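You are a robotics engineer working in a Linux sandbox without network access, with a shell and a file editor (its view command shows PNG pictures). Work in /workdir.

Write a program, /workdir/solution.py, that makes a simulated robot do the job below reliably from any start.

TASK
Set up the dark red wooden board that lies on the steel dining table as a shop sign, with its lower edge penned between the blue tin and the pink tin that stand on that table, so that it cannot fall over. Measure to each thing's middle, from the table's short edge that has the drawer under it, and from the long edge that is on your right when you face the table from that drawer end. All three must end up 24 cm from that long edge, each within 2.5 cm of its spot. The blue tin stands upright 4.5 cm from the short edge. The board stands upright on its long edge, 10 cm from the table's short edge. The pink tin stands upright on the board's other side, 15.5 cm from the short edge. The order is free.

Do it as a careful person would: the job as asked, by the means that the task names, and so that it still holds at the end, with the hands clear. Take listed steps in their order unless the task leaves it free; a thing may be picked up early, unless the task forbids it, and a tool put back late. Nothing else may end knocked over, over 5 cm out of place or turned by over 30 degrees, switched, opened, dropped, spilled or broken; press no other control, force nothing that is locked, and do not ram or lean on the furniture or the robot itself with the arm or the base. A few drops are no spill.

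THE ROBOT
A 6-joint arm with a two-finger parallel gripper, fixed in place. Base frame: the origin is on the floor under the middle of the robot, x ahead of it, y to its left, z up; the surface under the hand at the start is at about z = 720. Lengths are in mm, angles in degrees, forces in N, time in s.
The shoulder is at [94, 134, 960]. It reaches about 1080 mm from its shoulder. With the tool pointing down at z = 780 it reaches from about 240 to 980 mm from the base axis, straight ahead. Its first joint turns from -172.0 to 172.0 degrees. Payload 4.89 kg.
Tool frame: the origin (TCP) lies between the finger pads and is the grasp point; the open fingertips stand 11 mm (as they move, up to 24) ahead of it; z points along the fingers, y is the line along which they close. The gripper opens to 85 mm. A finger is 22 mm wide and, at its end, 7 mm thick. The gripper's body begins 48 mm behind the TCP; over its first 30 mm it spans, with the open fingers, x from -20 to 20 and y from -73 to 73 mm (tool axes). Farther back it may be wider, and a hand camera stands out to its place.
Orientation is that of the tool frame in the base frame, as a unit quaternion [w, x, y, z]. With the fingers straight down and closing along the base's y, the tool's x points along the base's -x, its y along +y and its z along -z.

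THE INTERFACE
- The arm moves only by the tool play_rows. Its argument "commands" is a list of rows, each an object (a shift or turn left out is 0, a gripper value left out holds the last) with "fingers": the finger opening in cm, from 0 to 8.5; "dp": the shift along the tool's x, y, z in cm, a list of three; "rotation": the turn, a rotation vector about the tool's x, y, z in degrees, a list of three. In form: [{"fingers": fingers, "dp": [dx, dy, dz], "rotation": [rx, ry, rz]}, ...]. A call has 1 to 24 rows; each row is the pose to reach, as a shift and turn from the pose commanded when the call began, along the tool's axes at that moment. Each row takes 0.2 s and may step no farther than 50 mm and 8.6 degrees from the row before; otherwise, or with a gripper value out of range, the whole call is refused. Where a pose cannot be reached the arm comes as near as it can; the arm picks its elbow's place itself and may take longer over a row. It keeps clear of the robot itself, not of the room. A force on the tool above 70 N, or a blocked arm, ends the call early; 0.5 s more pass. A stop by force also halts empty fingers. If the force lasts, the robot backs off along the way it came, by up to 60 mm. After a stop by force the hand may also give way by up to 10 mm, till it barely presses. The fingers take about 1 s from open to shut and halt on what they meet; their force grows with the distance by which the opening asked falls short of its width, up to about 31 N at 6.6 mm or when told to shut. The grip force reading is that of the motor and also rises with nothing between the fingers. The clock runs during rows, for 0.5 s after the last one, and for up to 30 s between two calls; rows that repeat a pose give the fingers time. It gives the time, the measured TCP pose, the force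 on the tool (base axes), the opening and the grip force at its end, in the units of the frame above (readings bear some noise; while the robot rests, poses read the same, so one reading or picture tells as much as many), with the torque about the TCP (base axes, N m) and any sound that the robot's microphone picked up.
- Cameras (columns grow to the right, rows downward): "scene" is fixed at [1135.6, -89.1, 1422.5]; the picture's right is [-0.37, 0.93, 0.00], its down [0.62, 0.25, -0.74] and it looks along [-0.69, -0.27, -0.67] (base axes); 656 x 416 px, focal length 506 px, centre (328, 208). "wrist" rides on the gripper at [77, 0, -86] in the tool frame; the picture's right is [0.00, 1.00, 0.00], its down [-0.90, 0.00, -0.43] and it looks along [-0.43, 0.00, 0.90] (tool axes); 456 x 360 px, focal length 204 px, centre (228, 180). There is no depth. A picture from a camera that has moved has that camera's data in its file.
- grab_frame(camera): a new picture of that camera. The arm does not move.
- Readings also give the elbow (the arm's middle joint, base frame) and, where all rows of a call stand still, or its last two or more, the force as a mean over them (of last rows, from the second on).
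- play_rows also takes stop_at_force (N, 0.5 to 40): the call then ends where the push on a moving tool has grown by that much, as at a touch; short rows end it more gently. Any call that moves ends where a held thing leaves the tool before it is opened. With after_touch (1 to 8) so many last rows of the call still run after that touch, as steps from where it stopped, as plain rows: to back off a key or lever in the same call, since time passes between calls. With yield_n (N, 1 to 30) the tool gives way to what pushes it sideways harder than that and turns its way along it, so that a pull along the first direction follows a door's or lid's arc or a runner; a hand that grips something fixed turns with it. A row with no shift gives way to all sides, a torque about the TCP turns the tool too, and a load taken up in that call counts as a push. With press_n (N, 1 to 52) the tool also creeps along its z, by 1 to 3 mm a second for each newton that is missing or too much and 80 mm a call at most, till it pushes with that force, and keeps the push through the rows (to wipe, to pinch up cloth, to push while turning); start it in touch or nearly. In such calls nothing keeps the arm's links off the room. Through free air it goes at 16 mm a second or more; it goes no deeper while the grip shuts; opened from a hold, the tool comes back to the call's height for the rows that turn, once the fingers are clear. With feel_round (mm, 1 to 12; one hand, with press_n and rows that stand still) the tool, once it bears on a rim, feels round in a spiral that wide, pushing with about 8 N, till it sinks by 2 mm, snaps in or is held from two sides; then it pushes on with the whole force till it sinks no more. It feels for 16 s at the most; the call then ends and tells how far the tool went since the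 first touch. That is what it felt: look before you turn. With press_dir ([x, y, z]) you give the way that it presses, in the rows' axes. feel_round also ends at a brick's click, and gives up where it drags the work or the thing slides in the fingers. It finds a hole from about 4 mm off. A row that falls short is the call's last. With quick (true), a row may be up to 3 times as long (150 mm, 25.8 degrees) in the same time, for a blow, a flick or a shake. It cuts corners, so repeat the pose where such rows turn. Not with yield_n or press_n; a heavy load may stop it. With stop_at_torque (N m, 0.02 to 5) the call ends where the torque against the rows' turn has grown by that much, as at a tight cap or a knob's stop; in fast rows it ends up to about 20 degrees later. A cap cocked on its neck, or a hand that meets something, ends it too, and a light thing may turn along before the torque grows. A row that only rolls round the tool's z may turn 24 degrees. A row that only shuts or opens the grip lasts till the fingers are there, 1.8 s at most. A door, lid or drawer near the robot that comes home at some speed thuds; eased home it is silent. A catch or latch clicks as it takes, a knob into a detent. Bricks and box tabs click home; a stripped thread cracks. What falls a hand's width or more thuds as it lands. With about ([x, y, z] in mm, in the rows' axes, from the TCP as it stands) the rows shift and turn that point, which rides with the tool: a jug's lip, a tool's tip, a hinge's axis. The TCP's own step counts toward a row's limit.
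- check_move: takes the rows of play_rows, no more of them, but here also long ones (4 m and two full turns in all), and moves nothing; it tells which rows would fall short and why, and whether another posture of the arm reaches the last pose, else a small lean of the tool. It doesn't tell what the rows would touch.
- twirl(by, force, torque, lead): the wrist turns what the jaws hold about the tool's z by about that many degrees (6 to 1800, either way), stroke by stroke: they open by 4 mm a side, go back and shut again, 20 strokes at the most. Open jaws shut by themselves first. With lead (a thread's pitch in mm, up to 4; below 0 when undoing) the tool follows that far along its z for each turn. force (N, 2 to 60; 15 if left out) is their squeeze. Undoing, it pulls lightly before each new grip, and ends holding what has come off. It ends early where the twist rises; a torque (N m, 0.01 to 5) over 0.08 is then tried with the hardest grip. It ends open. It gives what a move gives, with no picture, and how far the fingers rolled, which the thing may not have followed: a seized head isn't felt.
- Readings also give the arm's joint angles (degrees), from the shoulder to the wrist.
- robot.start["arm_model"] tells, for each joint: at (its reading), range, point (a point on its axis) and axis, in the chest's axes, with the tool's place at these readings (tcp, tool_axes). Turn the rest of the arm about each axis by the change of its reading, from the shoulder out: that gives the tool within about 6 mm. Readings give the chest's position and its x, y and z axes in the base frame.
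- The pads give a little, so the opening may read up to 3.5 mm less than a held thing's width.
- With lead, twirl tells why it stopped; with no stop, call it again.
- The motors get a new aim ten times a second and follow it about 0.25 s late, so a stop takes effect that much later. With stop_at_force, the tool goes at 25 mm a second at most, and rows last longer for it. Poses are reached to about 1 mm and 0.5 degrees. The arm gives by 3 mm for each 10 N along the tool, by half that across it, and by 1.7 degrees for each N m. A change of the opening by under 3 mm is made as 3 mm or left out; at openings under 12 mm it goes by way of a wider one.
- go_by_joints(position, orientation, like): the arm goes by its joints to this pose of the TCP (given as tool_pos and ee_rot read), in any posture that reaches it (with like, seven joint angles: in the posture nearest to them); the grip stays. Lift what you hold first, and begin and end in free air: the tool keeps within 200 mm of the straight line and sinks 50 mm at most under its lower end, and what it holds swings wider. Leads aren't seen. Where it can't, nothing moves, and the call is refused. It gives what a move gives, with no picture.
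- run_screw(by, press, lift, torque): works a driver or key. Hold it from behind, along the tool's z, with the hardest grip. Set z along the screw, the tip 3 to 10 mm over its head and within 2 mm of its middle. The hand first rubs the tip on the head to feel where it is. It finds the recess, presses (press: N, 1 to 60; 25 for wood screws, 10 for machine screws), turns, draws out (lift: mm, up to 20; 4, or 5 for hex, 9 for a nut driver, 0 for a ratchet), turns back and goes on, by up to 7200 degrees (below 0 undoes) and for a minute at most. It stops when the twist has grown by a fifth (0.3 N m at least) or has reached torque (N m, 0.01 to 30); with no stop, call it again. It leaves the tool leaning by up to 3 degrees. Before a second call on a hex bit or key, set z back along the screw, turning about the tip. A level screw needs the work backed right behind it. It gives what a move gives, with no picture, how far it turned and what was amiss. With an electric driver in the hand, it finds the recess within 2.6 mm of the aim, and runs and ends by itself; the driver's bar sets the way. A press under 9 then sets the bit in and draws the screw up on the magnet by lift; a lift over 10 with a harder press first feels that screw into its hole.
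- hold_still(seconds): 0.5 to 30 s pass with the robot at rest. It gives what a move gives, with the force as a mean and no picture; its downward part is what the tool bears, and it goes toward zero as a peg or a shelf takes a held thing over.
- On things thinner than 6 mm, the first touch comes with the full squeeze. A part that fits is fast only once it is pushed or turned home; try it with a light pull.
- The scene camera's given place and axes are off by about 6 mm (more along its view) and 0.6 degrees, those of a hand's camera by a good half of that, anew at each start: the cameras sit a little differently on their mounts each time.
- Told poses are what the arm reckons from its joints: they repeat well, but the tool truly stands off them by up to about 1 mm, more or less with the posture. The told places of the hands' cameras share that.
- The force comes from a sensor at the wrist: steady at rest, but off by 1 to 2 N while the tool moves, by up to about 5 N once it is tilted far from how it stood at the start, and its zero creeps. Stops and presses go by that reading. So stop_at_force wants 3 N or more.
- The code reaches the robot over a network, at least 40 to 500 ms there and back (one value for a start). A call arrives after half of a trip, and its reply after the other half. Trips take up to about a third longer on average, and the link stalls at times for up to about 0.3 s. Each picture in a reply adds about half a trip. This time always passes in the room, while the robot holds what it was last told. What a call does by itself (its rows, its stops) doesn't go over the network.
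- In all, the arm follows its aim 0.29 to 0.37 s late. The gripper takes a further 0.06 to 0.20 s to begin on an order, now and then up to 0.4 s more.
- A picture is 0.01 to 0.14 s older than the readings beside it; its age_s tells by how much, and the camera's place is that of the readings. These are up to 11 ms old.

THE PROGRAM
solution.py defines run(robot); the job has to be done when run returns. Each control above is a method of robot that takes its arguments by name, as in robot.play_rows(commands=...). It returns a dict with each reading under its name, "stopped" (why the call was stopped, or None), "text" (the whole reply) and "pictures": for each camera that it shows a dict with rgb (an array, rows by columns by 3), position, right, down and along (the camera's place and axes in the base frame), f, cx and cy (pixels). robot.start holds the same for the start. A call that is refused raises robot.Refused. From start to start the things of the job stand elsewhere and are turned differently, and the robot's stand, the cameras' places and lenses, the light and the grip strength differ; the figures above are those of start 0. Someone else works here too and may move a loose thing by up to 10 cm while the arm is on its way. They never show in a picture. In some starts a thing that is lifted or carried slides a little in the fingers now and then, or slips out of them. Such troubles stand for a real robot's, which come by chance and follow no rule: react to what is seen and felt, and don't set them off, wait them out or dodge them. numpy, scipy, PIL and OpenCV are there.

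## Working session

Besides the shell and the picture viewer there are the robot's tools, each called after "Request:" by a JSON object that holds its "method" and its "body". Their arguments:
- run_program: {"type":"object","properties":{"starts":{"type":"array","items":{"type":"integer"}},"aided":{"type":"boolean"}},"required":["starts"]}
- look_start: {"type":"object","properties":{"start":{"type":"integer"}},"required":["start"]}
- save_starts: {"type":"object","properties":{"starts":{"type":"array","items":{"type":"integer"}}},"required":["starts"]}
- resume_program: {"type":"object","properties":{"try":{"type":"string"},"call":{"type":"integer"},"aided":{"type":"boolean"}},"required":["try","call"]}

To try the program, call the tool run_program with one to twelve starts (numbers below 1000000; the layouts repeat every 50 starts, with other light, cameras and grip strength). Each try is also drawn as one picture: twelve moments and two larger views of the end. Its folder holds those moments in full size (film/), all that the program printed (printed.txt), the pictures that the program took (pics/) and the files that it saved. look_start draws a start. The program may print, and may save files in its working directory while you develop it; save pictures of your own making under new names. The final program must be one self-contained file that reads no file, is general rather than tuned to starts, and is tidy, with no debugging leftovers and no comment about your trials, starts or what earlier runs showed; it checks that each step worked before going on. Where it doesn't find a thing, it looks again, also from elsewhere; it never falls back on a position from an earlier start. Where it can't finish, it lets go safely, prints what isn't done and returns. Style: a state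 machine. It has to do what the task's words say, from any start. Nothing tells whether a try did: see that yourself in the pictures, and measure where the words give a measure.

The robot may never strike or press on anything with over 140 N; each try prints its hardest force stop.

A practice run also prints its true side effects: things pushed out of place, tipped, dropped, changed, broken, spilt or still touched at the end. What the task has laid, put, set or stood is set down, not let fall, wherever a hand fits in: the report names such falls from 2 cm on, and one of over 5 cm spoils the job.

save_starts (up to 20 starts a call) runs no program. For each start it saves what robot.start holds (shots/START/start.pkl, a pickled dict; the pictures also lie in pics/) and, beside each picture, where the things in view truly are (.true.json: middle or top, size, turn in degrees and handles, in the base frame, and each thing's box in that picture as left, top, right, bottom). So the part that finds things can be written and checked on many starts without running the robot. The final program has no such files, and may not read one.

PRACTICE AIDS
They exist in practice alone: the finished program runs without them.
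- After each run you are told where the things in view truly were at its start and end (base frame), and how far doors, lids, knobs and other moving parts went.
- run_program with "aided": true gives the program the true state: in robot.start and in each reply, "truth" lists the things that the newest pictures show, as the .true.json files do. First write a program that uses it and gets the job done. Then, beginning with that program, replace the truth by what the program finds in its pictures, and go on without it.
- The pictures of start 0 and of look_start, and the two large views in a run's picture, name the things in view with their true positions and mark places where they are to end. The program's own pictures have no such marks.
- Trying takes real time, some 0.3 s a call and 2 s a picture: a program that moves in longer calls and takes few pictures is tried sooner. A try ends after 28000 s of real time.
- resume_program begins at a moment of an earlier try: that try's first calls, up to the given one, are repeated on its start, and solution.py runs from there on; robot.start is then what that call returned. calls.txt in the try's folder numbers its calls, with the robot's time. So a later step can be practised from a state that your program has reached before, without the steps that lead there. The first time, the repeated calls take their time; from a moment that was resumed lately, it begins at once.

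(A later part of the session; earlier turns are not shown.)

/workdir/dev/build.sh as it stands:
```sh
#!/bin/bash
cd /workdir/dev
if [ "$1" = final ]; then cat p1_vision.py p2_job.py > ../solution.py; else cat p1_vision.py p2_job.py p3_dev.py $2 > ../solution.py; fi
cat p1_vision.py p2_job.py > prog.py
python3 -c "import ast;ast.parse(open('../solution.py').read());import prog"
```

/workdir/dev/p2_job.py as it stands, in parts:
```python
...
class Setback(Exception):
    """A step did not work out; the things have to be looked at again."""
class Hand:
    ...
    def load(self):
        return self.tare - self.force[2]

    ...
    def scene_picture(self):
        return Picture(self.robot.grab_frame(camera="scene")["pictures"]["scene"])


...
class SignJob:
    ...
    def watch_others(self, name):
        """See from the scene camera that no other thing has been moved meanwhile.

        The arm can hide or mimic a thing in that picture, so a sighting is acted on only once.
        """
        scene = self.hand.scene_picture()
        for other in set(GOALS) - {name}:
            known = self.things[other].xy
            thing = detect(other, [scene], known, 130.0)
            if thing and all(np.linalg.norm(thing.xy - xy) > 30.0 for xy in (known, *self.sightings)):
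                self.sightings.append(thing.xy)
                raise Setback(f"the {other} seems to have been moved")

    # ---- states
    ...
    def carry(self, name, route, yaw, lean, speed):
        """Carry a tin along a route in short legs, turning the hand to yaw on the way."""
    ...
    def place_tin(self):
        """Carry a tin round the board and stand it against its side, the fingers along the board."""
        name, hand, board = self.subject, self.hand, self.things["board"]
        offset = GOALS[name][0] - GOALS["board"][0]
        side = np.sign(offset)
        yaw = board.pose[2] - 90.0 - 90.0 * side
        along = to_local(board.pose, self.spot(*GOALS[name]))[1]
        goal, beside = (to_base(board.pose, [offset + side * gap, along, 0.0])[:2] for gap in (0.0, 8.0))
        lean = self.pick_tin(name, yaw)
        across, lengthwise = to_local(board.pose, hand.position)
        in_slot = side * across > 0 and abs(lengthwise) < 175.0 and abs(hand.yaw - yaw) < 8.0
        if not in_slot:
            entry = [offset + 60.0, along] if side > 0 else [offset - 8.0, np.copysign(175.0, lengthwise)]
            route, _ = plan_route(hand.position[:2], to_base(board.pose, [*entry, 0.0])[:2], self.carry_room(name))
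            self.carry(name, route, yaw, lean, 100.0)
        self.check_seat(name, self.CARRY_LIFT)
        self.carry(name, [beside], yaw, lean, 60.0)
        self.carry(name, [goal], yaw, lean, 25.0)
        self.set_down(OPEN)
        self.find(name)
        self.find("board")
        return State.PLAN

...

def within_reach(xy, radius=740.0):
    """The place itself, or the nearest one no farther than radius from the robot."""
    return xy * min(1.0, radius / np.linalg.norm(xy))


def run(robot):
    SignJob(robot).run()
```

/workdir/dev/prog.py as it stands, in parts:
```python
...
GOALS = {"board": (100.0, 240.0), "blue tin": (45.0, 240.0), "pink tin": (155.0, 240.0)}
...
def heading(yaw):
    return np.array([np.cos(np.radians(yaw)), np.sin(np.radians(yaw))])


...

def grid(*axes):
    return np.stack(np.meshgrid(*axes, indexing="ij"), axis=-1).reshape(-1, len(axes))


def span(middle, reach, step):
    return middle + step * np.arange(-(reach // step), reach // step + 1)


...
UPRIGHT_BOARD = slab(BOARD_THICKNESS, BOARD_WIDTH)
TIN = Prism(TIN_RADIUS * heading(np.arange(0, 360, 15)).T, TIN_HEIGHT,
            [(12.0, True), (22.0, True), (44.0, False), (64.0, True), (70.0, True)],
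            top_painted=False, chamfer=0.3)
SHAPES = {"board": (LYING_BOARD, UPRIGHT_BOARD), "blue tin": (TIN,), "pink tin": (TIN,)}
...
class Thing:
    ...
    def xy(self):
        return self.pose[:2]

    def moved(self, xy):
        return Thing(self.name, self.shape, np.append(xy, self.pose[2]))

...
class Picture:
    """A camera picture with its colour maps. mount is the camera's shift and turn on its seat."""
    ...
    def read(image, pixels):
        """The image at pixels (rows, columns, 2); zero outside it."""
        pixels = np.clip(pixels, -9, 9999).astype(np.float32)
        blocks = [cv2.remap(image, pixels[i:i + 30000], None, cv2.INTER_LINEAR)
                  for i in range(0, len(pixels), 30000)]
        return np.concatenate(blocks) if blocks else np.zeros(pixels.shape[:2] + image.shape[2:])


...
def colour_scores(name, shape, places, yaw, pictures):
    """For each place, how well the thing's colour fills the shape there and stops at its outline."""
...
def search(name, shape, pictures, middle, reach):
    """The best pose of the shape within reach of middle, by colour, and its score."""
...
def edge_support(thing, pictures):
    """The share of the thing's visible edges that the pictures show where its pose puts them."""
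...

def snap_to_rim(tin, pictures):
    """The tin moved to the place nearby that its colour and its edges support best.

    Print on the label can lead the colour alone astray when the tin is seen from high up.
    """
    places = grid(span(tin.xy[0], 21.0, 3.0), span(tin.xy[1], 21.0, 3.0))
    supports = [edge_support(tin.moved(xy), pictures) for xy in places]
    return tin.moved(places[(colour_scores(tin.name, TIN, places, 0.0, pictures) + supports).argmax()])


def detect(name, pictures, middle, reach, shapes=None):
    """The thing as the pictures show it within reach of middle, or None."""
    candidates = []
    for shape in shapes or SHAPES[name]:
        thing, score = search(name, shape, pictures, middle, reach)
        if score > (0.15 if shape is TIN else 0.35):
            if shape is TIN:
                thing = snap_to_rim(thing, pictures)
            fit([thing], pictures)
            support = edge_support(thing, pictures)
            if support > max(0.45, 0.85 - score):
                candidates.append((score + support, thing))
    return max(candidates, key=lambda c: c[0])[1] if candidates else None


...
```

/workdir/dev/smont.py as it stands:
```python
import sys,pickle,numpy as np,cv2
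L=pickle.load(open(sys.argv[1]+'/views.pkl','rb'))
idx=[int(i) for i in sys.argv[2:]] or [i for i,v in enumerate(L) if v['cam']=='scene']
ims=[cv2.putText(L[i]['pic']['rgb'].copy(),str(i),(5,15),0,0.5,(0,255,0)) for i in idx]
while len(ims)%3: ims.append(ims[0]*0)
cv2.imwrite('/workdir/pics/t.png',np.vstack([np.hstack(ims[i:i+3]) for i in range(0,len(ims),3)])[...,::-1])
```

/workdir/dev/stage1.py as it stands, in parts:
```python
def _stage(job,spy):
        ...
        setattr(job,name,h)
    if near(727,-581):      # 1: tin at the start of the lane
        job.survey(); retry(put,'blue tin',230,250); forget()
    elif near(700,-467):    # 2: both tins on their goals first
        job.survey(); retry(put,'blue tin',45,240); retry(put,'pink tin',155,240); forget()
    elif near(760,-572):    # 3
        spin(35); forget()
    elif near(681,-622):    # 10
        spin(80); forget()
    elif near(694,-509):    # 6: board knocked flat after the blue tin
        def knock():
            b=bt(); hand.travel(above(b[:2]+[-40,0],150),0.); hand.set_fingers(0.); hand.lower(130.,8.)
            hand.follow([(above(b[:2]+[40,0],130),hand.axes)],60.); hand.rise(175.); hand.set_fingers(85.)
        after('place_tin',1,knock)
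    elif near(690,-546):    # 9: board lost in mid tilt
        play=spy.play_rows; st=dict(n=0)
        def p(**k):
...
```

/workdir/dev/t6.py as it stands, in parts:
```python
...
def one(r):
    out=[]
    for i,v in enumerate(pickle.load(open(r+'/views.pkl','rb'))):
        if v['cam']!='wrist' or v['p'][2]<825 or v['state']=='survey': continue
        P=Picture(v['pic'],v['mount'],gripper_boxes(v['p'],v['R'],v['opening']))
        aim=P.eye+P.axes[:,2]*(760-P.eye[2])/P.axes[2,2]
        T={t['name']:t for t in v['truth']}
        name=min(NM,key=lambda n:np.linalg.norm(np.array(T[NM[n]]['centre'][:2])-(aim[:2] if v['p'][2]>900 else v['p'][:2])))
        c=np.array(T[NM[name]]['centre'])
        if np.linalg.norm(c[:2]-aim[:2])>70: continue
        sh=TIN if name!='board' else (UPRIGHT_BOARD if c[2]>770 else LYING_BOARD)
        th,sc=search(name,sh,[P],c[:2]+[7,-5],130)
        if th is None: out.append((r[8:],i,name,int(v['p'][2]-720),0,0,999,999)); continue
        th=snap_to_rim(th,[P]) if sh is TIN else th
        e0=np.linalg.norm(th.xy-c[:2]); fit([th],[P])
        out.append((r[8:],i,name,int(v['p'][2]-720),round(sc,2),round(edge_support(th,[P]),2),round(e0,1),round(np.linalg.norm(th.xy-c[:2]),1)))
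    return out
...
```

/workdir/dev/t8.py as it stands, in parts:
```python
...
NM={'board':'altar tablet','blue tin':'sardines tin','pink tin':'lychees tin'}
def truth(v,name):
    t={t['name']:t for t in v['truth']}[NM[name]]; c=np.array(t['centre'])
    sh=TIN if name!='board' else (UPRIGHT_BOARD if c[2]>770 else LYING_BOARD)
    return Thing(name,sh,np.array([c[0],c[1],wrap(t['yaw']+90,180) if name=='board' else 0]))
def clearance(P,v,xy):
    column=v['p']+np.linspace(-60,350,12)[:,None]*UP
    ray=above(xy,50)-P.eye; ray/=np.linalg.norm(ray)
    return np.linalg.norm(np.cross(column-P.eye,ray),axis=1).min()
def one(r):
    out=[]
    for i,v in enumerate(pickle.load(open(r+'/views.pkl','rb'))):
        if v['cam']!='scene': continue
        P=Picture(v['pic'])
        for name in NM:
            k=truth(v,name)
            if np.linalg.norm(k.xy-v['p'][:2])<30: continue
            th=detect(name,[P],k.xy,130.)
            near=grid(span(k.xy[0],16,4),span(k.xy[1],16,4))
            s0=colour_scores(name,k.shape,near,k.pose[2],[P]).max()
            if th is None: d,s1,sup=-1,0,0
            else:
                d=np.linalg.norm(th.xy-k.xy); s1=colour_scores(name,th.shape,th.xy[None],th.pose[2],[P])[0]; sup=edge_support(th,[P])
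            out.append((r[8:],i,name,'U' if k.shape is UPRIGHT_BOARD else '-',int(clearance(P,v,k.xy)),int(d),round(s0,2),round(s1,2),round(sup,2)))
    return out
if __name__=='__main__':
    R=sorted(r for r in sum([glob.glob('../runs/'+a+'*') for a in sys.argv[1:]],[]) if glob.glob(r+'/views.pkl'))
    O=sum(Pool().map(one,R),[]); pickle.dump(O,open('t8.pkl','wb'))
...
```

View /workdir/pics/t.png

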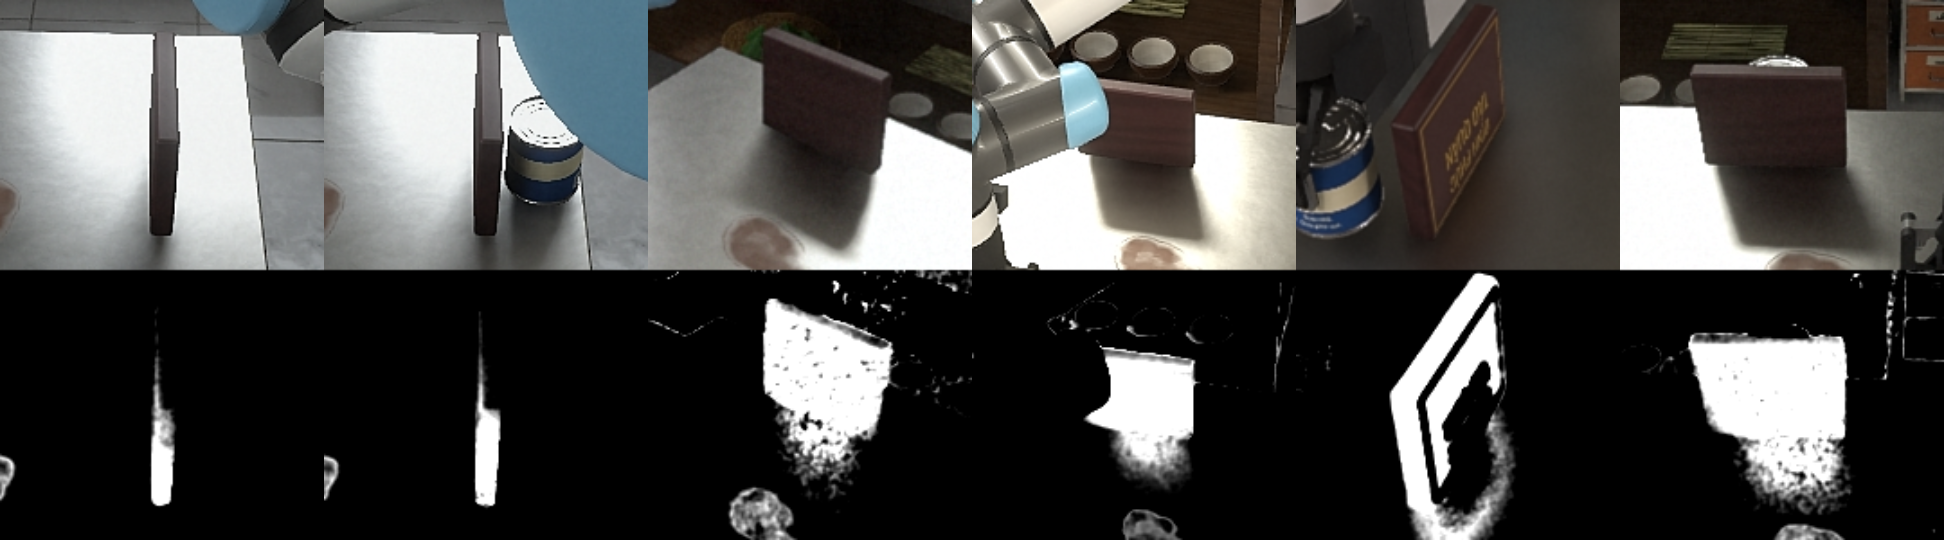

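```bash
cd /workdir/dev && cat > t9.py <<'E'
from t8 import *
def near(k,P,r=20): 
    return colour_scores(k.name,k.shape,grid(span(k.xy[0],r,5),span(k.xy[1],r,5)),k.pose[2],[P]).max()
def best(k,P): return max(search(k.name,s,[P],k.xy,110.)[1] for s in SHAPES[k.name])
def one(r):
    out=[]; rng=np.random.default_rng(0)
    for i,v in enumerate(pickle.load(open(r+'/views.pkl','rb'))):
        if v['cam']!='scene': continue
        P=Picture(v['pic'])
        for name in NM:
            k=truth(v,name)
            if np.linalg.norm(k.xy-v['p'][:2])<30: continue
            m=k.moved(k.xy+rng.uniform(60,100)*heading(rng.uniform(0,360)))
            out.append((r[8:],i,name,int(clearance(P,v,k.xy)),round(near(k,P),2),round(best(k,P),2),round(near(m,P),2),round(best(m,P),2)))
    return out
if __name__=='__main__':
    R=sorted(r for r in sum([glob.glob('../runs/'+a+'*') for a in sys.argv[1:]],[]) if glob.glob(r+'/views.pkl'))
    O=sum(Pool().map(one,R),[])
    for n in NM:
        for lo,hi in ((0,60),(60,100),(100,140),(140,9999)):
            A=np.array([o[4:] for o in O if o[2]==n and lo<=o[3]<hi],float)
            if len(A): print(n,lo,len(A),'false gain',np.percentile(A[:,1]-A[:,0],[50,90,100]).round(2),'true gain',np.percentile(A[:,3]-A[:,2],[10,25,50,90]).round(2))
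    for o in O:
        if o[3]>100 and o[5]-o[4]>0.15: print(*o)
E
time python3 t9.py 013
```

```text
board 0 47 false gain [0.24 0.55 0.61] true gain [0.22 0.32 0.48 0.71]
board 60 18 false gain [0.02 0.46 0.48] true gain [0.37 0.46 0.62 0.77]
board 100 14 false gain [0.04 0.4  0.5 ] true gain [0.39 0.42 0.48 0.74]
board 140 64 false gain [0.02 0.37 0.46] true gain [0.18 0.29 0.5  0.73]
blue tin 0 30 false gain [0.   0.01 0.59] true gain [-0.21 -0.01  0.    0.  ]
blue tin 60 6 false gain [0.   0.01 0.02] true gain [-0.21 -0.14  0.    0.16]
blue tin 100 8 false gain [0.04 0.1  0.13] true gain [-0.06  0.1   0.38  0.72]
blue tin 140 31 false gain [0.02 0.11 0.81] true gain [0.   0.13 0.4  0.76]
pink tin 0 2 false gain [0.01 0.01 0.01] true gain [0.01 0.01 0.02 0.05]
pink tin 60 4 false gain [0.14 0.18 0.18] true gain [0.55 0.7  0.8  0.89]
pink tin 100 1 false gain [0.02 0.02 0.02] true gain [0.69 0.69 0.69 0.69]
pink tin 140 79 false gain [0.03 0.15 0.17] true gain [0.56 0.7  0.81 0.9 ]
013_start13 27 board 268 0.6 0.75 0.12 0.74
013_start22 16 board 174 0.58 0.75 0.09 0.75
013_start22 22 board 175 0.59 0.75 0.19 0.75
013_start23 28 pink tin 156 0.63 0.8 0.22 0.8
013_start23 29 pink tin 261 0.64 0.8 0.08 0.8
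013_start23 35 pink tin 260 0.64 0.81 0.07 0.8
013_start23 36 pink tin 364 0.64 0.8 0.0 0.81
013_start23 42 pink tin 364 0.64 0.81 0.08 0.81
013_start23 48 pink tin 465 0.65 0.8 0.32 0.8
013_start23 50 pink tin 464 0.65 0.8 0.09 0.8
013_start23 51 pink tin 458 0.65 0.81 0.17 0.81
013_start23 52 pink tin 452 0.65 0.81 0.18 0.8
013_start27 23 pink tin 568 0.71 0.86 0.02 0.86
013_start27 26 pink tin 542 0.71 0.86 -0.0 0.86
013_start27 27 pink tin 477 0.71 0.86 0.0 0.86
013_start61 16 board 366 0.1 0.44 0.0 0.1
013_start61 22 board 368 0.1 0.5 0.0 0.34
013_start61 28 board 367 0.1 0.55 0.0 0.56
013_start61 29 board 269 0.15 0.51 0.0 0.51
013_start61 30 board 179 0.15 0.53 0.0 0.53
013_start61 36 board 181 0.15 0.52 0.0 0.51
013_start61 37 board 116 0.3 0.55 0.0 0.48
013_start61 39 board 115 0.18 0.68 0.04 0.5
013_start61 46 blue tin 387 -1.02 -0.21 -0.78 -0.58
013_start61 52 board 284 0.17 0.63 0.0 0.5
013_start61 58 board 283 0.17 0.61 0.0 0.61
013_start61 59 board 199 0.14 0.59 0.02 0.34
013_start61 61 board 115 0.16 0.62 0.38 0.63
013_start66 21 board 146 0.24 0.48 0.01 0.48
real	0m22.572s
user	0m42.484s
sys	0m0.456s
```

```bash
cd /workdir/dev && cat > t9.py <<'E'
from t8 import *
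def merit(k,P,r=24,st=4):
    places=grid(span(k.xy[0],r,st),span(k.xy[1],r,st))
    sup=np.array([edge_support(k.moved(xy),[P]) for xy in places]); col=colour_scores(k.name,k.shape,places,k.pose[2],[P])
    j=(sup+col).argmax(); return round(col[j],2),round(sup[j],2)
def gain(k,P):
    th=detect(k.name,[P],k.xy,110.)
    if th is None or np.linalg.norm(th.xy-k.xy)<35: return (0,0,0,0)
    return (*merit(k,P),*merit(th,P,0))
def one(r):
    out=[]; rng=np.random.default_rng(0)
    for i,v in enumerate(pickle.load(open(r+'/views.pkl','rb'))):
        if v['cam']!='scene': continue
        P=Picture(v['pic'])
        for name in NM:
            k=truth(v,name)
            if np.linalg.norm(k.xy-v['p'][:2])<30: continue
            m=k.moved(k.xy+rng.uniform(60,100)*heading(rng.uniform(0,360)))
            out.append((r[8:],i,name,int(clearance(P,v,k.xy)),*gain(k,P),*gain(m,P)))
    return out
if __name__=='__main__':
    R=sorted(r for r in sum([glob.glob('../runs/'+a+'*') for a in sys.argv[1:]],[]) if glob.glob(r+'/views.pkl'))
    O=sum(Pool().map(one,R),[]); pickle.dump(O,open('t9.pkl','wb'))
    for n in NM:
        for lo,hi in ((0,60),(60,100),(100,140),(140,9999)):
            A=np.array([o[4:] for o in O if o[2]==n and lo<=o[3]<hi],float)
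            if len(A): print(n,lo,len(A),'false gain',np.percentile(A[:,2]+A[:,3]-A[:,0]-A[:,1],[50,90,100]).round(2),'true gain',np.percentile(A[:,6]+A[:,7]-A[:,4]-A[:,5],[10,25,50,90]).round(2))
    for o in O:
        if o[6]+o[7]-o[4]-o[5]>0.1: print(*o[:8])
E
time python3 t9.py 013
```

```text
board 0 47 false gain [0.09 0.46 0.6 ] true gain [0.   0.   0.46 0.95]
board 60 18 false gain [0.   0.07 0.12] true gain [0.53 0.75 1.   1.19]
board 100 14 false gain [0.   0.03 0.36] true gain [0.48 0.67 0.87 1.13]
board 140 64 false gain [0.   0.08 0.43] true gain [0.03 0.62 0.86 1.27]
blue tin 0 30 false gain [0. 0. 0.] true gain [0. 0. 0. 0.]
blue tin 60 6 false gain [0. 0. 0.] true gain [0. 0. 0. 0.]
blue tin 100 8 false gain [0. 0. 0.] true gain [0.   0.   0.31 1.07]
blue tin 140 31 false gain [0. 0. 0.] true gain [0.   0.   0.44 1.39]
pink tin 0 2 false gain [0. 0. 0.] true gain [0. 0. 0. 0.]
pink tin 60 4 false gain [0. 0. 0.] true gain [0.66 0.92 1.08 1.28]
pink tin 100 1 false gain [0. 0. 0.] true gain [1.32 1.32 1.32 1.32]
pink tin 140 79 false gain [0. 0. 0.] true gain [1.   1.21 1.36 1.58]
013_start13 21 board 267 0.62 0.44 0.68 0.8
013_start13 27 board 268 0.6 0.42 0.64 0.8
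013_start13 28 board 237 0.69 0.34 0.65 0.81
013_start13 29 board 203 0.75 0.34 0.68 0.8
013_start13 30 board 172 0.69 0.33 0.65 0.78
013_start13 32 board 126 0.76 0.31 0.66 0.77
013_start13 33 board 51 0.76 0.34 0.68 0.73
013_start13 34 board 35 0.75 0.31 0.64 0.77
013_start13 47 board 33 0.31 0.48 0.5 0.45
013_start13 54 board 31 0.26 0.52 0.57 0.47
013_start13 55 board 34 0.24 0.53 0.53 0.59
013_start13 56 board 38 0.15 0.5 0.37 0.47
013_start22 46 board 18 0.09 0.58 0.47 0.64
013_start23 29 board 15 0.13 0.42 0.59 0.55
013_start24 53 board 43 0.38 0.47 0.67 0.45
013_start24 54 board 25 0.21 0.62 0.61 0.45
013_start24 55 board 3 0.0 0.62 0.23 0.53
013_start24 63 board 27 0.14 0.47 0.63 0.58
013_start27 34 board 51 0.41 0.56 0.68 0.48
013_start27 41 board 51 0.38 0.55 0.6 0.51
013_start27 42 board 13 0.15 0.64 0.52 0.58
013_start27 43 board 27 0.11 0.53 0.57 0.59
013_start27 53 board 25 0.13 0.56 0.71 0.45
013_start27 63 board 25 0.14 0.52 0.67 0.45
013_start27 64 board 26 0.08 0.53 0.58 0.59
013_start29 40 board 66 0.63 0.52 0.69 0.58
013_start29 47 board 66 0.64 0.55 0.73 0.57
013_start29 48 board 28 0.22 0.69 0.55 0.52
013_start29 55 board 27 0.2 0.66 0.54 0.48
013_start29 56 board 13 0.13 0.5 0.43 0.47
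real	0m47.116s
user	1m30.486s
sys	0m0.442s
```

```bash
cd /workdir/dev && cp p1_vision.py p1_vision.bak13 && cp p2_job.py p2_job.bak13 && python3 - <<'E'
def sub(path,a,b):
    s=open(path).read(); assert s.count(a)==1,(path,a,s.count(a)); open(path,'w').write(s.replace(a,b))
sub('p1_vision.py','''def snap_to_rim(tin, pictures):
    """The tin moved to the place nearby that its colour and its edges support best.

    Print on the label can lead the colour alone astray when the tin is seen from high up.
    """
    places = grid(span(tin.xy[0], 21.0, 3.0), span(tin.xy[1], 21.0, 3.0))
    supports = [edge_support(tin.moved(xy), pictures) for xy in places]
    return tin.moved(places[(colour_scores(tin.name, TIN, places, 0.0, pictures) + supports).argmax()])
''','''def best_nearby(thing, pictures, reach, step=3.0):
    """The thing moved to the place that colour and edges together support best, and that support."""
    places = grid(span(thing.xy[0], reach, step), span(thing.xy[1], reach, step))
    merits = colour_scores(thing.name, thing.shape, places, thing.pose[2], pictures)
    merits += [edge_support(thing.moved(xy), pictures) for xy in places]
    return thing.moved(places[merits.argmax()]), merits.max()
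''')
sub('p1_vision.py','''            if shape is TIN:
                thing = snap_to_rim(thing, pictures)
''','''            if shape is TIN:        # print on the label can lead the colour alone astray
                thing, _ = best_nearby(thing, pictures, 21.0)
''')
sub('p1_vision.py','''def grid(*axes):''','''def within_reach(xy, radius=740.0):
    """The place itself, or the nearest one no farther than radius from the robot."""
    return xy * min(1.0, radius / np.linalg.norm(xy))


def grid(*axes):''')
sub('p2_job.py','''def within_reach(xy, radius=740.0):
    """The place itself, or the nearest one no farther than radius from the robot."""
    return xy * min(1.0, radius / np.linalg.norm(xy))


''','')
sub('p2_job.py','''        The arm can hide or mimic a thing in that picture, so a sighting is acted on only once.
        """
        scene = self.hand.scene_picture()
        for other in set(GOALS) - {name}:
            known = self.things[other].xy
            thing = detect(other, [scene], known, 130.0)
            if thing and all(np.linalg.norm(thing.xy - xy) > 30.0 for xy in (known, *self.sightings)):
                self.sightings.append(thing.xy)
                raise Setback(f"the {other} seems to have been moved")
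''','''        The arm and reflections can hide or mimic a thing there. So a sighting has to fit far
        better than the known place does, and it is acted on only once.
        """
        scene = [self.hand.scene_picture()]
        for known in (self.things[other] for other in GOALS if other != name):
            seen = detect(known.name, scene, known.xy, 110.0)
            if seen is None or min(np.linalg.norm(seen.xy - [known.xy, *self.sightings], axis=1)) < 35.0:
                continue
            if best_nearby(seen, scene, 0.0)[1] > best_nearby(known, scene, 24.0, 4.0)[1] + 0.62:
                self.sightings.append(seen.xy)
                raise Setback(f"the {known.name} seems to have been moved")
''')
sub('p2_job.py','''        self.carry(name, [beside], yaw, lean, 60.0)
        self.carry(name, [goal], yaw, lean, 25.0)
''','''        self.carry(name, [beside, goal], yaw, lean, 50.0)
''')
E
sed -i 's/th=snap_to_rim(th,\[P\]) if sh is TIN else th/th=best_nearby(th,[P],21.)[0] if sh is TIN else th/' t6.py
sed -i 's/spin(80); forget()/pass/' stage1.py
./build.sh dev stage1.py; awk 'length>105{print FILENAME": "FNR": "length}' p1_vision.py p2_job.py; python3 -m pyflakes prog.py 2>&1 | head
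```

```text
p1_vision.py: 326: 107
p2_job.py: 229: 108
p2_job.py: 341: 107
p2_job.py: 390: 114
p2_job.py: 394: 107
p2_job.py: 420: 108
p2_job.py: 473: 111
p2_job.py: 517: 108
p2_job.py: 583: 113
p2_job.py: 607: 106
p2_job.py: 608: 115
python3.13: No module named pyflakes
```

Request:
{"method": "run_program", "body": {"starts": [6,13,9,3,22,24,27,61,79,73], "aided": true}}

```text
start 6: the program ran to its end; ended at 804 s after 491 calls; force stops 0; side effects: none; picture: runs/014_start6/film.png
truly, at the start (base frame, mm): sardines tin middle [694.0, -509.0, 760.0], turned -167.0 degrees; dining table end top [380.0, -470.0, 720.0], turned -90.0 degrees; altar tablet middle [697.0, -350.0, 731.0], turned -90.0 degrees; lychees tin middle [722.0, -58.0, 760.0], turned 111.0 degrees; used rice bowl middle [460.0, -130.0, 747.0], turned -90.0 degrees
truly, at the end (base frame, mm): sardines tin middle [350.0, -321.0, 760.0], turned -167.0 degrees; dining table end top [380.0, -470.0, 720.0], turned -90.0 degrees; altar tablet middle [451.0, -470.0, 731.0], turned -90.0 degrees; lychees tin middle [435.0, -471.0, 782.0], turned 112.0 degrees; used rice bowl middle [460.0, -130.0, 747.0], turned -90.0 degrees
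truly, parts that move: table drawer slides from 0 (shut) to 255 (open) mm: 0 at the start, 0 to 0 on the way, 0 at the end
]111/0 t 161.0
DRAG_BOARD: the board is not seen where it was
DRAG_BOARD: the board is not seen where it was
SHIFT_BOARD: the fingers met something beside the board
PARK_TIN: there is no way to take the pink tin
DRAG_BOARD: the board is not seen where it was
PARK_TIN: the pink tin is not seen where it was
PARK_TIN: the fingers met something at the pink tin
PARK_TIN: the fingers met something at the pink tin
PARK_TIN: the pink tin is not seen where it was
PARK_TIN: the pink tin is not seen where it was
PARK_TIN: the pink tin is not seen where it was
PARK_TIN: the fingers met something at the pink tin
PARK_TIN: the fingers met something at the pink tin
PARK_TIN: the pink tin is not seen where it was
PARK_TIN: the fingers met something at the pink tin
PARK_TIN: the pink tin is not seen where it was
PARK_TIN: the pink tin is not seen where it was
PARK_TIN: the pink tin is not seen where it was
PARK_TIN: the fingers met something at the pink tin
PARK_TIN: the pink tin is not seen where it was
PARK_TIN: the pink tin is not seen where it was
PARK_TIN: the pink tin is not seen where it was
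PARK_TIN: the fingers met something at the pink tin
PARK_TIN: the fingers met something at the pink tin
PARK_TIN: there is no way to take the pink tin
DRAG_BOARD: the board is not seen where it was
Not in place: board, blue tin, pink tin
survey@0 drag_board@22 push_board@45 raise_board@68 place_tin@96 place_tin@161 drag_board@208 recover@211 drag_board@225 recover@229 shift_board@247 recover@255 shift_board@268 park_tin@268 recover@268 drag_board@281 recover@286 push_board@303 park_tin@303 push_board@331 park_tin@331 recover@335 push_board@352 park_tin@352 recover@363 push_board@380 park_tin@380 recover@391 push_board@409 park_tin@409 recover@412 push_board@429 park_tin@429 recover@432 push_board@450 park_tin@450 recover@453 push_board@470 park_tin@470 recover@481 push_board@498 park_tin@498 recover@510 push_board@527 park_tin@527 recover@530 push_board@548 park_tin@548 recover@559 push_board@576 park_tin@576 recover@580 push_board@596 park_tin@596 recover@600 push_board@617 park_tin@617 recover@620 push_board@638 park_tin@638 recover@649 push_board@666 park_tin@666 recover@670 push_board@687 park_tin@687 recover@690 push_board@708 park_tin@708 recover@711 push_board@728 park_tin@728 recover@739 push_board@757 park_tin@757 recover@768 shift_board@781 park_tin@781 recover@781 drag_board@794 give_up@799
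table [ 281.6 -710.7    0.1] mount [ 0.5  4.9  1.6 -0.1  0.2  0.2] lane 240.0

start 13: the program ran to its end; ended at 459 s after 229 calls; force stops 0; side effects: none; picture: runs/014_start13/film.png
truly, at the start (base frame, mm): sardines tin middle [700.0, -550.0, 760.0], turned -90.0 degrees; dining table end top [380.0, -420.0, 720.0], turned -90.0 degrees; altar tablet middle [697.0, -300.0, 731.0], turned -90.0 degrees; lychees tin middle [746.0, -128.0, 760.0], turned -17.0 degrees; table drawer middle [441.0, -300.0, 623.0], slid to 0.0 (shut 0.0, open 255.0)
truly, at the end (base frame, mm): sardines tin middle [323.0, -420.0, 760.0], turned -90.0 degrees; dining table end top [380.0, -420.0, 720.0], turned -90.0 degrees; altar tablet middle [381.0, -420.0, 782.0], turned -90.0 degrees; lychees tin middle [438.0, -420.0, 760.0], turned -9.0 degrees; table drawer middle [441.0, -300.0, 623.0], slid to 0.0 (shut 0.0, open 255.0); used rice bowl middle [460.0, -80.0, 747.0], turned -90.0 degrees
truly, parts that move: table drawer slides from 0 (shut) to 255 (open) mm: 0 at the start, 0 to 0 on the way, 0 at the end
DRAG_BOARD: the fingertips did not land on the board
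staged bo[390, -505, 782]-90/0 bl[700, -550, 760]-90/0 pi[746, -128, 760]-17/0 t 150.1
PLACE_TIN: the board seems to have been moved
PLACE_TIN: the blue tin has slipped
PLACE_TIN: stopped in row 6: the held thing left the tool; the commanded pose is now the measured one
PLACE_TIN: the pink tin has slipped
PLACE_TIN: the pink tin has slipped
The board stands between the two tins.
survey@0 drag_board@23 recover@36 drag_board@51 push_board@74 raise_board@99 place_tin@150 recover@165 shift_board@186 place_tin@212 recover@234 place_tin@252 recover@271 place_tin@288 place_tin@330 recover@351 place_tin@370 recover@393 place_tin@412 inspect@450
table [ 279.4 -659.1   -0.1] mount [-0.2  0.1 -3.3  0.2 -0.2  0.1] lane 240.0

start 9: the program ran to its end; ended at 253 s after 122 calls; force stops 0; side effects: none; picture: runs/014_start9/film.png
truly, at the start (base frame, mm): sardines tin middle [690.0, -546.0, 760.0], turned -104.0 degrees; dining table end top [380.0, -470.0, 720.0], turned -90.0 degrees; altar tablet middle [697.0, -350.0, 731.0], turned -90.0 degrees; lychees tin middle [720.0, -114.0, 760.0], turned -9.0 degrees; used rice bowl middle [460.0, -130.0, 747.0], turned -90.0 degrees
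truly, at the end (base frame, mm): sardines tin middle [323.0, -470.0, 760.0], turned -104.0 degrees; dining table end top [380.0, -470.0, 720.0], turned -90.0 degrees; altar tablet middle [380.0, -471.0, 782.0], turned -90.0 degrees; lychees tin middle [434.0, -471.0, 760.0], turned -8.0 degrees; table drawer middle [442.0, -350.0, 623.0], slid to 0.0 (shut 0.0, open 255.0); used rice bowl middle [460.0, -130.0, 747.0], turned -90.0 degrees
truly, parts that move: table drawer slides from 0 (shut) to 255 (open) mm: 0 at the start, 0 to 0 on the way, 0 at the end
RAISE_BOARD: staged loss
The board stands between the two tins.
survey@0 drag_board@24 push_board@48 raise_board@72 recover@98 raise_board@114 place_tin@144 place_tin@195 inspect@243
table [ 281.3 -710.9    0.2] mount [-1.3  1.7  5.1 -0.1 -0.   1. ] lane 240.0

start 3: the program ran to its end; ended at 266 s after 152 calls; force stops 0; side effects: none; picture: runs/014_start3/film.png
truly, at the start (base frame, mm): sardines tin middle [760.0, -572.0, 760.0], turned -8.0 degrees; dining table end top [430.0, -420.0, 720.0], turned -90.0 degrees; altar tablet middle [747.0, -300.0, 731.0], turned -90.0 degrees; lychees tin middle [782.0, -90.0, 760.0], turned 25.0 degrees
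truly, at the end (base frame, mm): sardines tin middle [374.0, -421.0, 760.0], turned -9.0 degrees; dining table end top [430.0, -420.0, 720.0], turned -90.0 degrees; altar tablet middle [431.0, -419.0, 782.0], turned -90.0 degrees; lychees tin middle [486.0, -420.0, 760.0], turned 25.0 degrees; table drawer middle [492.0, -300.0, 623.0], slid to 0.0 (shut 0.0, open 255.0); used rice bowl middle [510.0, -80.0, 747.0], turned -90.0 degrees
truly, parts that move: table drawer slides from 0 (shut) to 255 (open) mm: 0 at the start, 0 to 0 on the way, 0 at the end
staged bo[723, -311, 731]-59/90 bl[760, -572, 760]-8/0 pi[782, -90, 760]25/0 t 47.8
The board stands between the two tins.
survey@48 drag_board@68 push_board@88 drag_board@108 push_board@123 raise_board@146 place_tin@172 place_tin@217 inspect@258
table [ 329.2 -660.5    0. ] mount [-0.9  3.6 -2.   0.1  0.5  0.1] lane 240.0

start 22: the program ran to its end; ended at 184 s after 105 calls; force stops 0; side effects: none; picture: runs/014_start22/film.png
truly, at the start (base frame, mm): sardines tin middle [723.0, -554.0, 760.0], turned 101.0 degrees; dining table end top [380.0, -470.0, 720.0], turned -90.0 degrees; altar tablet middle [697.0, -350.0, 731.0], turned -90.0 degrees; lychees tin middle [740.0, -79.0, 760.0], turned 10.0 degrees; used rice bowl middle [460.0, -130.0, 747.0], turned -90.0 degrees; table drawer middle [442.0, -350.0, 623.0], slid to 0.0 (shut 0.0, open 255.0)
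truly, at the end (base frame, mm): sardines tin middle [324.0, -471.0, 760.0], turned 101.0 degrees; dining table end top [380.0, -470.0, 720.0], turned -90.0 degrees; altar tablet middle [380.0, -470.0, 782.0], turned -90.0 degrees; lychees tin middle [437.0, -471.0, 760.0], turned 10.0 degrees; table drawer middle [442.0, -350.0, 623.0], slid to 0.0 (shut 0.0, open 255.0); used rice bowl middle [460.0, -130.0, 747.0], turned -90.0 degrees
truly, parts that move: table drawer slides from 0 (shut) to 255 (open) mm: 0 at the start, 0 to 0 on the way, 0 at the end
The board stands between the two tins.
survey@0 drag_board@21 push_board@42 raise_board@63 place_tin@90 place_tin@135 inspect@176
table [ 279.  -710.6   -0.1] mount [-3.6  0.   5.2 -0.1 -0.   0.3] lane 240.0

start 24: the program ran to its end; ended at 228 s after 111 calls; force stops 0; side effects: none; picture: runs/014_start24/film.png
truly, at the start (base frame, mm): sardines tin middle [700.0, -650.0, 760.0], turned -90.0 degrees; dining table end top [380.0, -520.0, 720.0], turned -90.0 degrees; altar tablet middle [697.0, -400.0, 731.0], turned -90.0 degrees; lychees tin middle [723.0, -220.0, 760.0], turned 139.0 degrees; used rice bowl middle [460.0, -180.0, 747.0], turned -90.0 degrees; table drawer middle [442.0, -400.0, 623.0], slid to 0.0 (shut 0.0, open 255.0)
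truly, at the end (base frame, mm): sardines tin middle [325.0, -520.0, 760.0], turned -89.0 degrees; dining table end top [380.0, -520.0, 720.0], turned -90.0 degrees; altar tablet middle [380.0, -521.0, 782.0], turned -90.0 degrees; lychees tin middle [436.0, -521.0, 760.0], turned 138.0 degrees; table drawer middle [442.0, -400.0, 623.0], slid to 0.0 (shut 0.0, open 255.0); used rice bowl middle [460.0, -180.0, 747.0], turned -90.0 degrees
truly, parts that move: table drawer slides from 0 (shut) to 255 (open) mm: 0 at the start, 0 to 0 on the way, 0 at the end
The board stands between the two tins.
survey@0 drag_board@25 push_board@51 raise_board@77 place_tin@108 place_tin@167 inspect@217
table [ 277.6 -760.    -0.4] mount [-0.5  0.8  1.1  0.4  0.   0. ] lane 240.0

start 27: the program ran to its end; ended at 200 s after 105 calls; force stops 0; side effects: none; picture: runs/014_start27/film.png
truly, at the start (base frame, mm): sardines tin middle [702.0, -589.0, 760.0], turned -173.0 degrees; dining table end top [380.0, -470.0, 720.0], turned -90.0 degrees; altar tablet middle [697.0, -350.0, 731.0], turned -90.0 degrees; lychees tin middle [740.0, -136.0, 760.0], turned -69.0 degrees; used rice bowl middle [460.0, -130.0, 747.0], turned -90.0 degrees; table drawer middle [442.0, -350.0, 623.0], slid to 0.0 (shut 0.0, open 255.0)
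truly, at the end (base frame, mm): sardines tin middle [321.0, -470.0, 760.0], turned -172.0 degrees; dining table end top [380.0, -470.0, 720.0], turned -90.0 degrees; altar tablet middle [379.0, -470.0, 782.0], turned -90.0 degrees; lychees tin middle [435.0, -470.0, 760.0], turned -69.0 degrees; table drawer middle [442.0, -350.0, 623.0], slid to 0.0 (shut 0.0, open 255.0); used rice bowl middle [460.0, -130.0, 747.0], turned -90.0 degrees
truly, parts that move: table drawer slides from 0 (shut) to 255 (open) mm: 0 at the start, 0 to 0 on the way, 0 at the end
The board stands between the two tins.
survey@0 drag_board@22 push_board@45 raise_board@68 place_tin@96 place_tin@145 inspect@191
table [ 277.6 -709.6   -0.2] mount [  0.9   1.5 -10.8   0.    0.3   0.3] lane 240.0

start 61: the program ran to its end; ended at 250 s after 127 calls; force stops 0; side effects: none; picture: runs/014_start61/film.png
truly, at the start (base frame, mm): sardines tin middle [782.0, -608.0, 760.0], turned 101.0 degrees; dining table end top [430.0, -470.0, 720.0], turned -90.0 degrees; altar tablet middle [747.0, -350.0, 731.0], turned -90.0 degrees; lychees tin middle [802.0, -196.0, 760.0], turned 116.0 degrees; table drawer middle [491.0, -350.0, 623.0], slid to 0.0 (shut 0.0, open 255.0); used rice bowl middle [510.0, -130.0, 747.0], turned -90.0 degrees
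truly, at the end (base frame, mm): sardines tin middle [374.0, -471.0, 760.0], turned 99.0 degrees; dining table end top [430.0, -470.0, 720.0], turned -90.0 degrees; altar tablet middle [430.0, -471.0, 782.0], turned -90.0 degrees; lychees tin middle [486.0, -471.0, 760.0], turned 116.0 degrees; table drawer middle [491.0, -350.0, 623.0], slid to 0.0 (shut 0.0, open 255.0); used rice bowl middle [510.0, -130.0, 747.0], turned -90.0 degrees
truly, parts that move: table drawer slides from 0 (shut) to 255 (open) mm: 0 at the start, 0 to 0 on the way, 0 at the end
DRAG_BOARD: the fingertips did not land on the board
The board stands between the two tins.
survey@0 drag_board@25 recover@39 drag_board@55 push_board@77 raise_board@103 place_tin@133 place_tin@191 inspect@240
table [ 330.7 -710.3    0.1] mount [-0.5  3.9  1.4 -0.2  0.  -0.2] lane 240.0

start 79: the program ran to its end; ended at 187 s after 101 calls; force stops 0; side effects: none; picture: runs/014_start79/film.png
truly, at the start (base frame, mm): sardines tin middle [668.0, -497.0, 760.0], turned -82.0 degrees; dining table end top [380.0, -420.0, 720.0], turned -90.0 degrees; altar tablet middle [697.0, -300.0, 731.0], turned -90.0 degrees; lychees tin middle [725.0, -106.0, 760.0], turned 59.0 degrees; table drawer middle [442.0, -300.0, 623.0], slid to 0.0 (shut 0.0, open 255.0)
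truly, at the end (base frame, mm): sardines tin middle [326.0, -419.0, 760.0], turned -82.0 degrees; dining table end top [380.0, -420.0, 720.0], turned -90.0 degrees; altar tablet middle [380.0, -419.0, 782.0], turned -90.0 degrees; lychees tin middle [436.0, -419.0, 760.0], turned 59.0 degrees; table drawer middle [442.0, -300.0, 623.0], slid to 0.0 (shut 0.0, open 255.0); used rice bowl middle [460.0, -80.0, 747.0], turned -90.0 degrees
truly, parts that move: table drawer slides from 0 (shut) to 255 (open) mm: 0 at the start, 0 to 0 on the way, 0 at the end
The board stands between the two tins.
survey@0 drag_board@22 push_board@44 raise_board@66 place_tin@93 place_tin@137 inspect@178
table [ 280.1 -658.1   -0.1] mount [-1.4  1.8 -1.9  0.2 -0.1 -0.1] lane 240.0

start 73: the program ran to its end; ended at 276 s after 141 calls; force stops 0; side effects: none; picture: runs/014_start73/film.png
truly, at the start (base frame, mm): sardines tin middle [704.0, -510.0, 760.0], turned -168.0 degrees; dining table end top [380.0, -420.0, 720.0], turned -90.0 degrees; altar tablet middle [697.0, -300.0, 731.0], turned -90.0 degrees; lychees tin middle [742.0, -26.0, 760.0], turned -157.0 degrees; table drawer middle [442.0, -300.0, 623.0], slid to 0.0 (shut 0.0, open 255.0)
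truly, at the end (base frame, mm): sardines tin middle [323.0, -420.0, 760.0], turned -170.0 degrees; dining table end top [380.0, -420.0, 720.0], turned -90.0 degrees; altar tablet middle [379.0, -419.0, 782.0], turned -90.0 degrees; lychees tin middle [435.0, -421.0, 760.0], turned -149.0 degrees; table drawer middle [442.0, -300.0, 623.0], slid to 0.0 (shut 0.0, open 255.0); used rice bowl middle [460.0, -80.0, 747.0], turned -90.0 degrees
truly, parts that move: table drawer slides from 0 (shut) to 255 (open) mm: 0 at the start, 0 to 0 on the way, 0 at the end
PLACE_TIN: the pink tin has slipped
PLACE_TIN: the pink tin has slipped
The board stands between the two tins.
survey@0 drag_board@23 push_board@46 raise_board@70 place_tin@99 place_tin@149 recover@168 place_tin@188 recover@204 place_tin@224 inspect@267
table [ 278.1 -659.7   -0.1] mount [-1.6 -1.3 -1.7 -0.1  0.3  0.2] lane 240.0
```

```bash
cd /workdir/dev && grep -n "place_tin" -A0 ../runs/014_start6/trace.txt | tail -22 | cut -c1-200; python3 - <<'E'
from t9 import *
L=pickle.load(open('../runs/014_start6/views.pkl','rb'))
idx=[i for i,v in enumerate(L) if v['cam']=='scene' and v['state']=='place_tin']
print(idx)
for i in idx[-6:]:
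    P=Picture(L[i]['pic']); k=Thing('board',UPRIGHT_BOARD,np.array([380.,-470,0]))
    th=detect('board',[P],k.xy,110.)
    print(i,truth(L[i],'board').pose,None if th is None else (th.pose,th.shape is UPRIGHT_BOARD),gain(k,P))
import os; os.system('python3 smont.py ../runs/014_start6 '+' '.join(map(str,idx[-6:])))
E
```

```text
82:82 place_tin t168.7 [721.5, -56.9, 835.3] F[-0.6, -0.2, 0.0] o85.2/0.1 bo[451, -470, 731]-90/90 bl[325, -470, 760]-167/0 pi[722, -58, 760]111/0 
--
84:84 place_tin t170.7 [722.2, -56.0, 835.7] F[-0.7, -0.9, -0.6] o85.2/0.1 bo[451, -470, 731]-90/90 bl[325, -470, 760]-167/0 pi[722, -58, 760]111/0 
85:85 place_tin t174.5 [722.4, -56.0, 773.6] F[-0.6, -0.5, -0.3] o85.2/0.1 bo[451, -470, 731]-90/90 bl[325, -470, 760]-167/0 pi[722, -58, 760]111/0 
86:87 place_tin t176.8 [722.4, -56.3, 774.3] F[-1.3, 0.0, 3.1] o74.0/39.0 bo[451, -470, 731]-90/90 bl[325, -470, 760]-167/0 pi[722, -57, 760]111/0 
87:88 place_tin t178.8 [722.9, -55.4, 803.3] F[-0.3, -0.4, -4.3] o74.0/38.8 bo[451, -470, 731]-90/90 bl[325, -470, 760]-167/0 pi[722, -56, 789]111/0 
--
90:90 place_tin t182.1 [666.0, -159.6, 803.4] F[-0.3, -0.8, -4.5] o74.0/39.1 bo[451, -470, 731]-90/90 bl[325, -470, 760]-167/0 pi[666, -160, 789]111/0 
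--
93:92 place_tin t185.3 [610.6, -263.2, 803.4] F[-0.3, 0.4, -4.4] o74.0/39.1 bo[451, -470, 731]-90/90 bl[325, -470, 760]-167/0 pi[610, -264, 789]112/0 
--
96:94 place_tin t188.5 [553.0, -366.6, 803.3] F[-0.5, -0.1, -4.4] o74.0/39.3 bo[451, -470, 731]-90/90 bl[325, -470, 760]-167/0 pi[552, -367, 789]111/0 
--
99:96 place_tin t191.7 [497.0, -469.8, 803.2] F[-0.3, -0.5, -4.5] o73.6/38.6 bo[451, -470, 731]-90/90 bl[325, -470, 760]-167/0 pi[496, -470, 789]111/0 
--
102:99 place_tin t195.5 [436.3, -471.0, 802.6] F[-0.4, -0.3, -4.3] o73.6/39.1 bo[451, -470, 731]-90/90 bl[325, -470, 760]-167/0 pi[436, -471, 788]112/0 
103:100 place_tin t197.2 [436.4, -470.8, 796.2] F[-0.9, -0.2, -2.9] o73.6/39.0 bo[451, -470, 731]-90/90 bl[325, -470, 760]-167/0 pi[436, -471, 782]112/0 stopped in row 5: the force on the tool changed
104:101 place_tin t198.8 [436.4, -470.9, 796.2] F[-0.3, -0.5, -0.3] o85.2/0.1 bo[451, -470, 731]-90/90 bl[325, -470, 760]-167/0 pi[436, -471, 782]112/0 
105:102 place_tin t200.9 [436.6, -470.7, 866.5] F[-0.5, -0.8, -0.1] o85.2/0.1 bo[451, -470, 731]-90/90 bl[325, -470, 760]-167/0 pi[436, -471, 782]112/0 
106:103 place_tin t204.7 [435.5, -377.8, 943.3] F[-0.3, -0.4, -0.3] o85.2/0.1 bo[451, -470, 731]-90/90 bl[325, -470, 760]-167/0 pi[436, -471, 782]112/0 
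--
108:105 place_tin t208.0 [351.6, -438.4, 945.0] F[0.0, -0.1, 0.1] o85.2/0.0 bo[451, -470, 731]-90/90 bl[325, -470, 760]-167/0 pi[436, -471, 782]112/0 
[16, 17, 18, 19, 21, 22, 27, 28, 29, 30, 32]
22 [ 381. -470.    0.] (array([ 380.25013949, -475.3603617 ,    0.7640294 ]), True) (0, 0, 0, 0)
27 [ 451. -470.    0.] (array([ 4.51206840e+02, -4.75488630e+02,  2.99155338e-01]), False) (np.float64(-0.01), np.float64(0.64), np.float64(0.22), np.float64(0.91))
28 [ 451. -470.    0.] (array([ 4.51184082e+02, -4.74987547e+02,  4.72382569e-01]), False) (np.float64(-0.01), np.float64(0.62), np.float64(0.23), np.float64(0.91))
29 [ 451. -470.    0.] (array([ 4.50874141e+02, -4.74758473e+02,  4.39899985e-01]), False) (np.float64(-0.01), np.float64(0.61), np.float64(0.23), np.float64(0.88))
30 [ 451. -470.    0.] (array([ 4.51010466e+02, -4.74599332e+02,  3.46048860e-01]), False) (np.float64(-0.02), np.float64(0.61), np.float64(0.16), np.float64(0.83))
32 [ 451. -470.    0.] None (0, 0, 0, 0)
```

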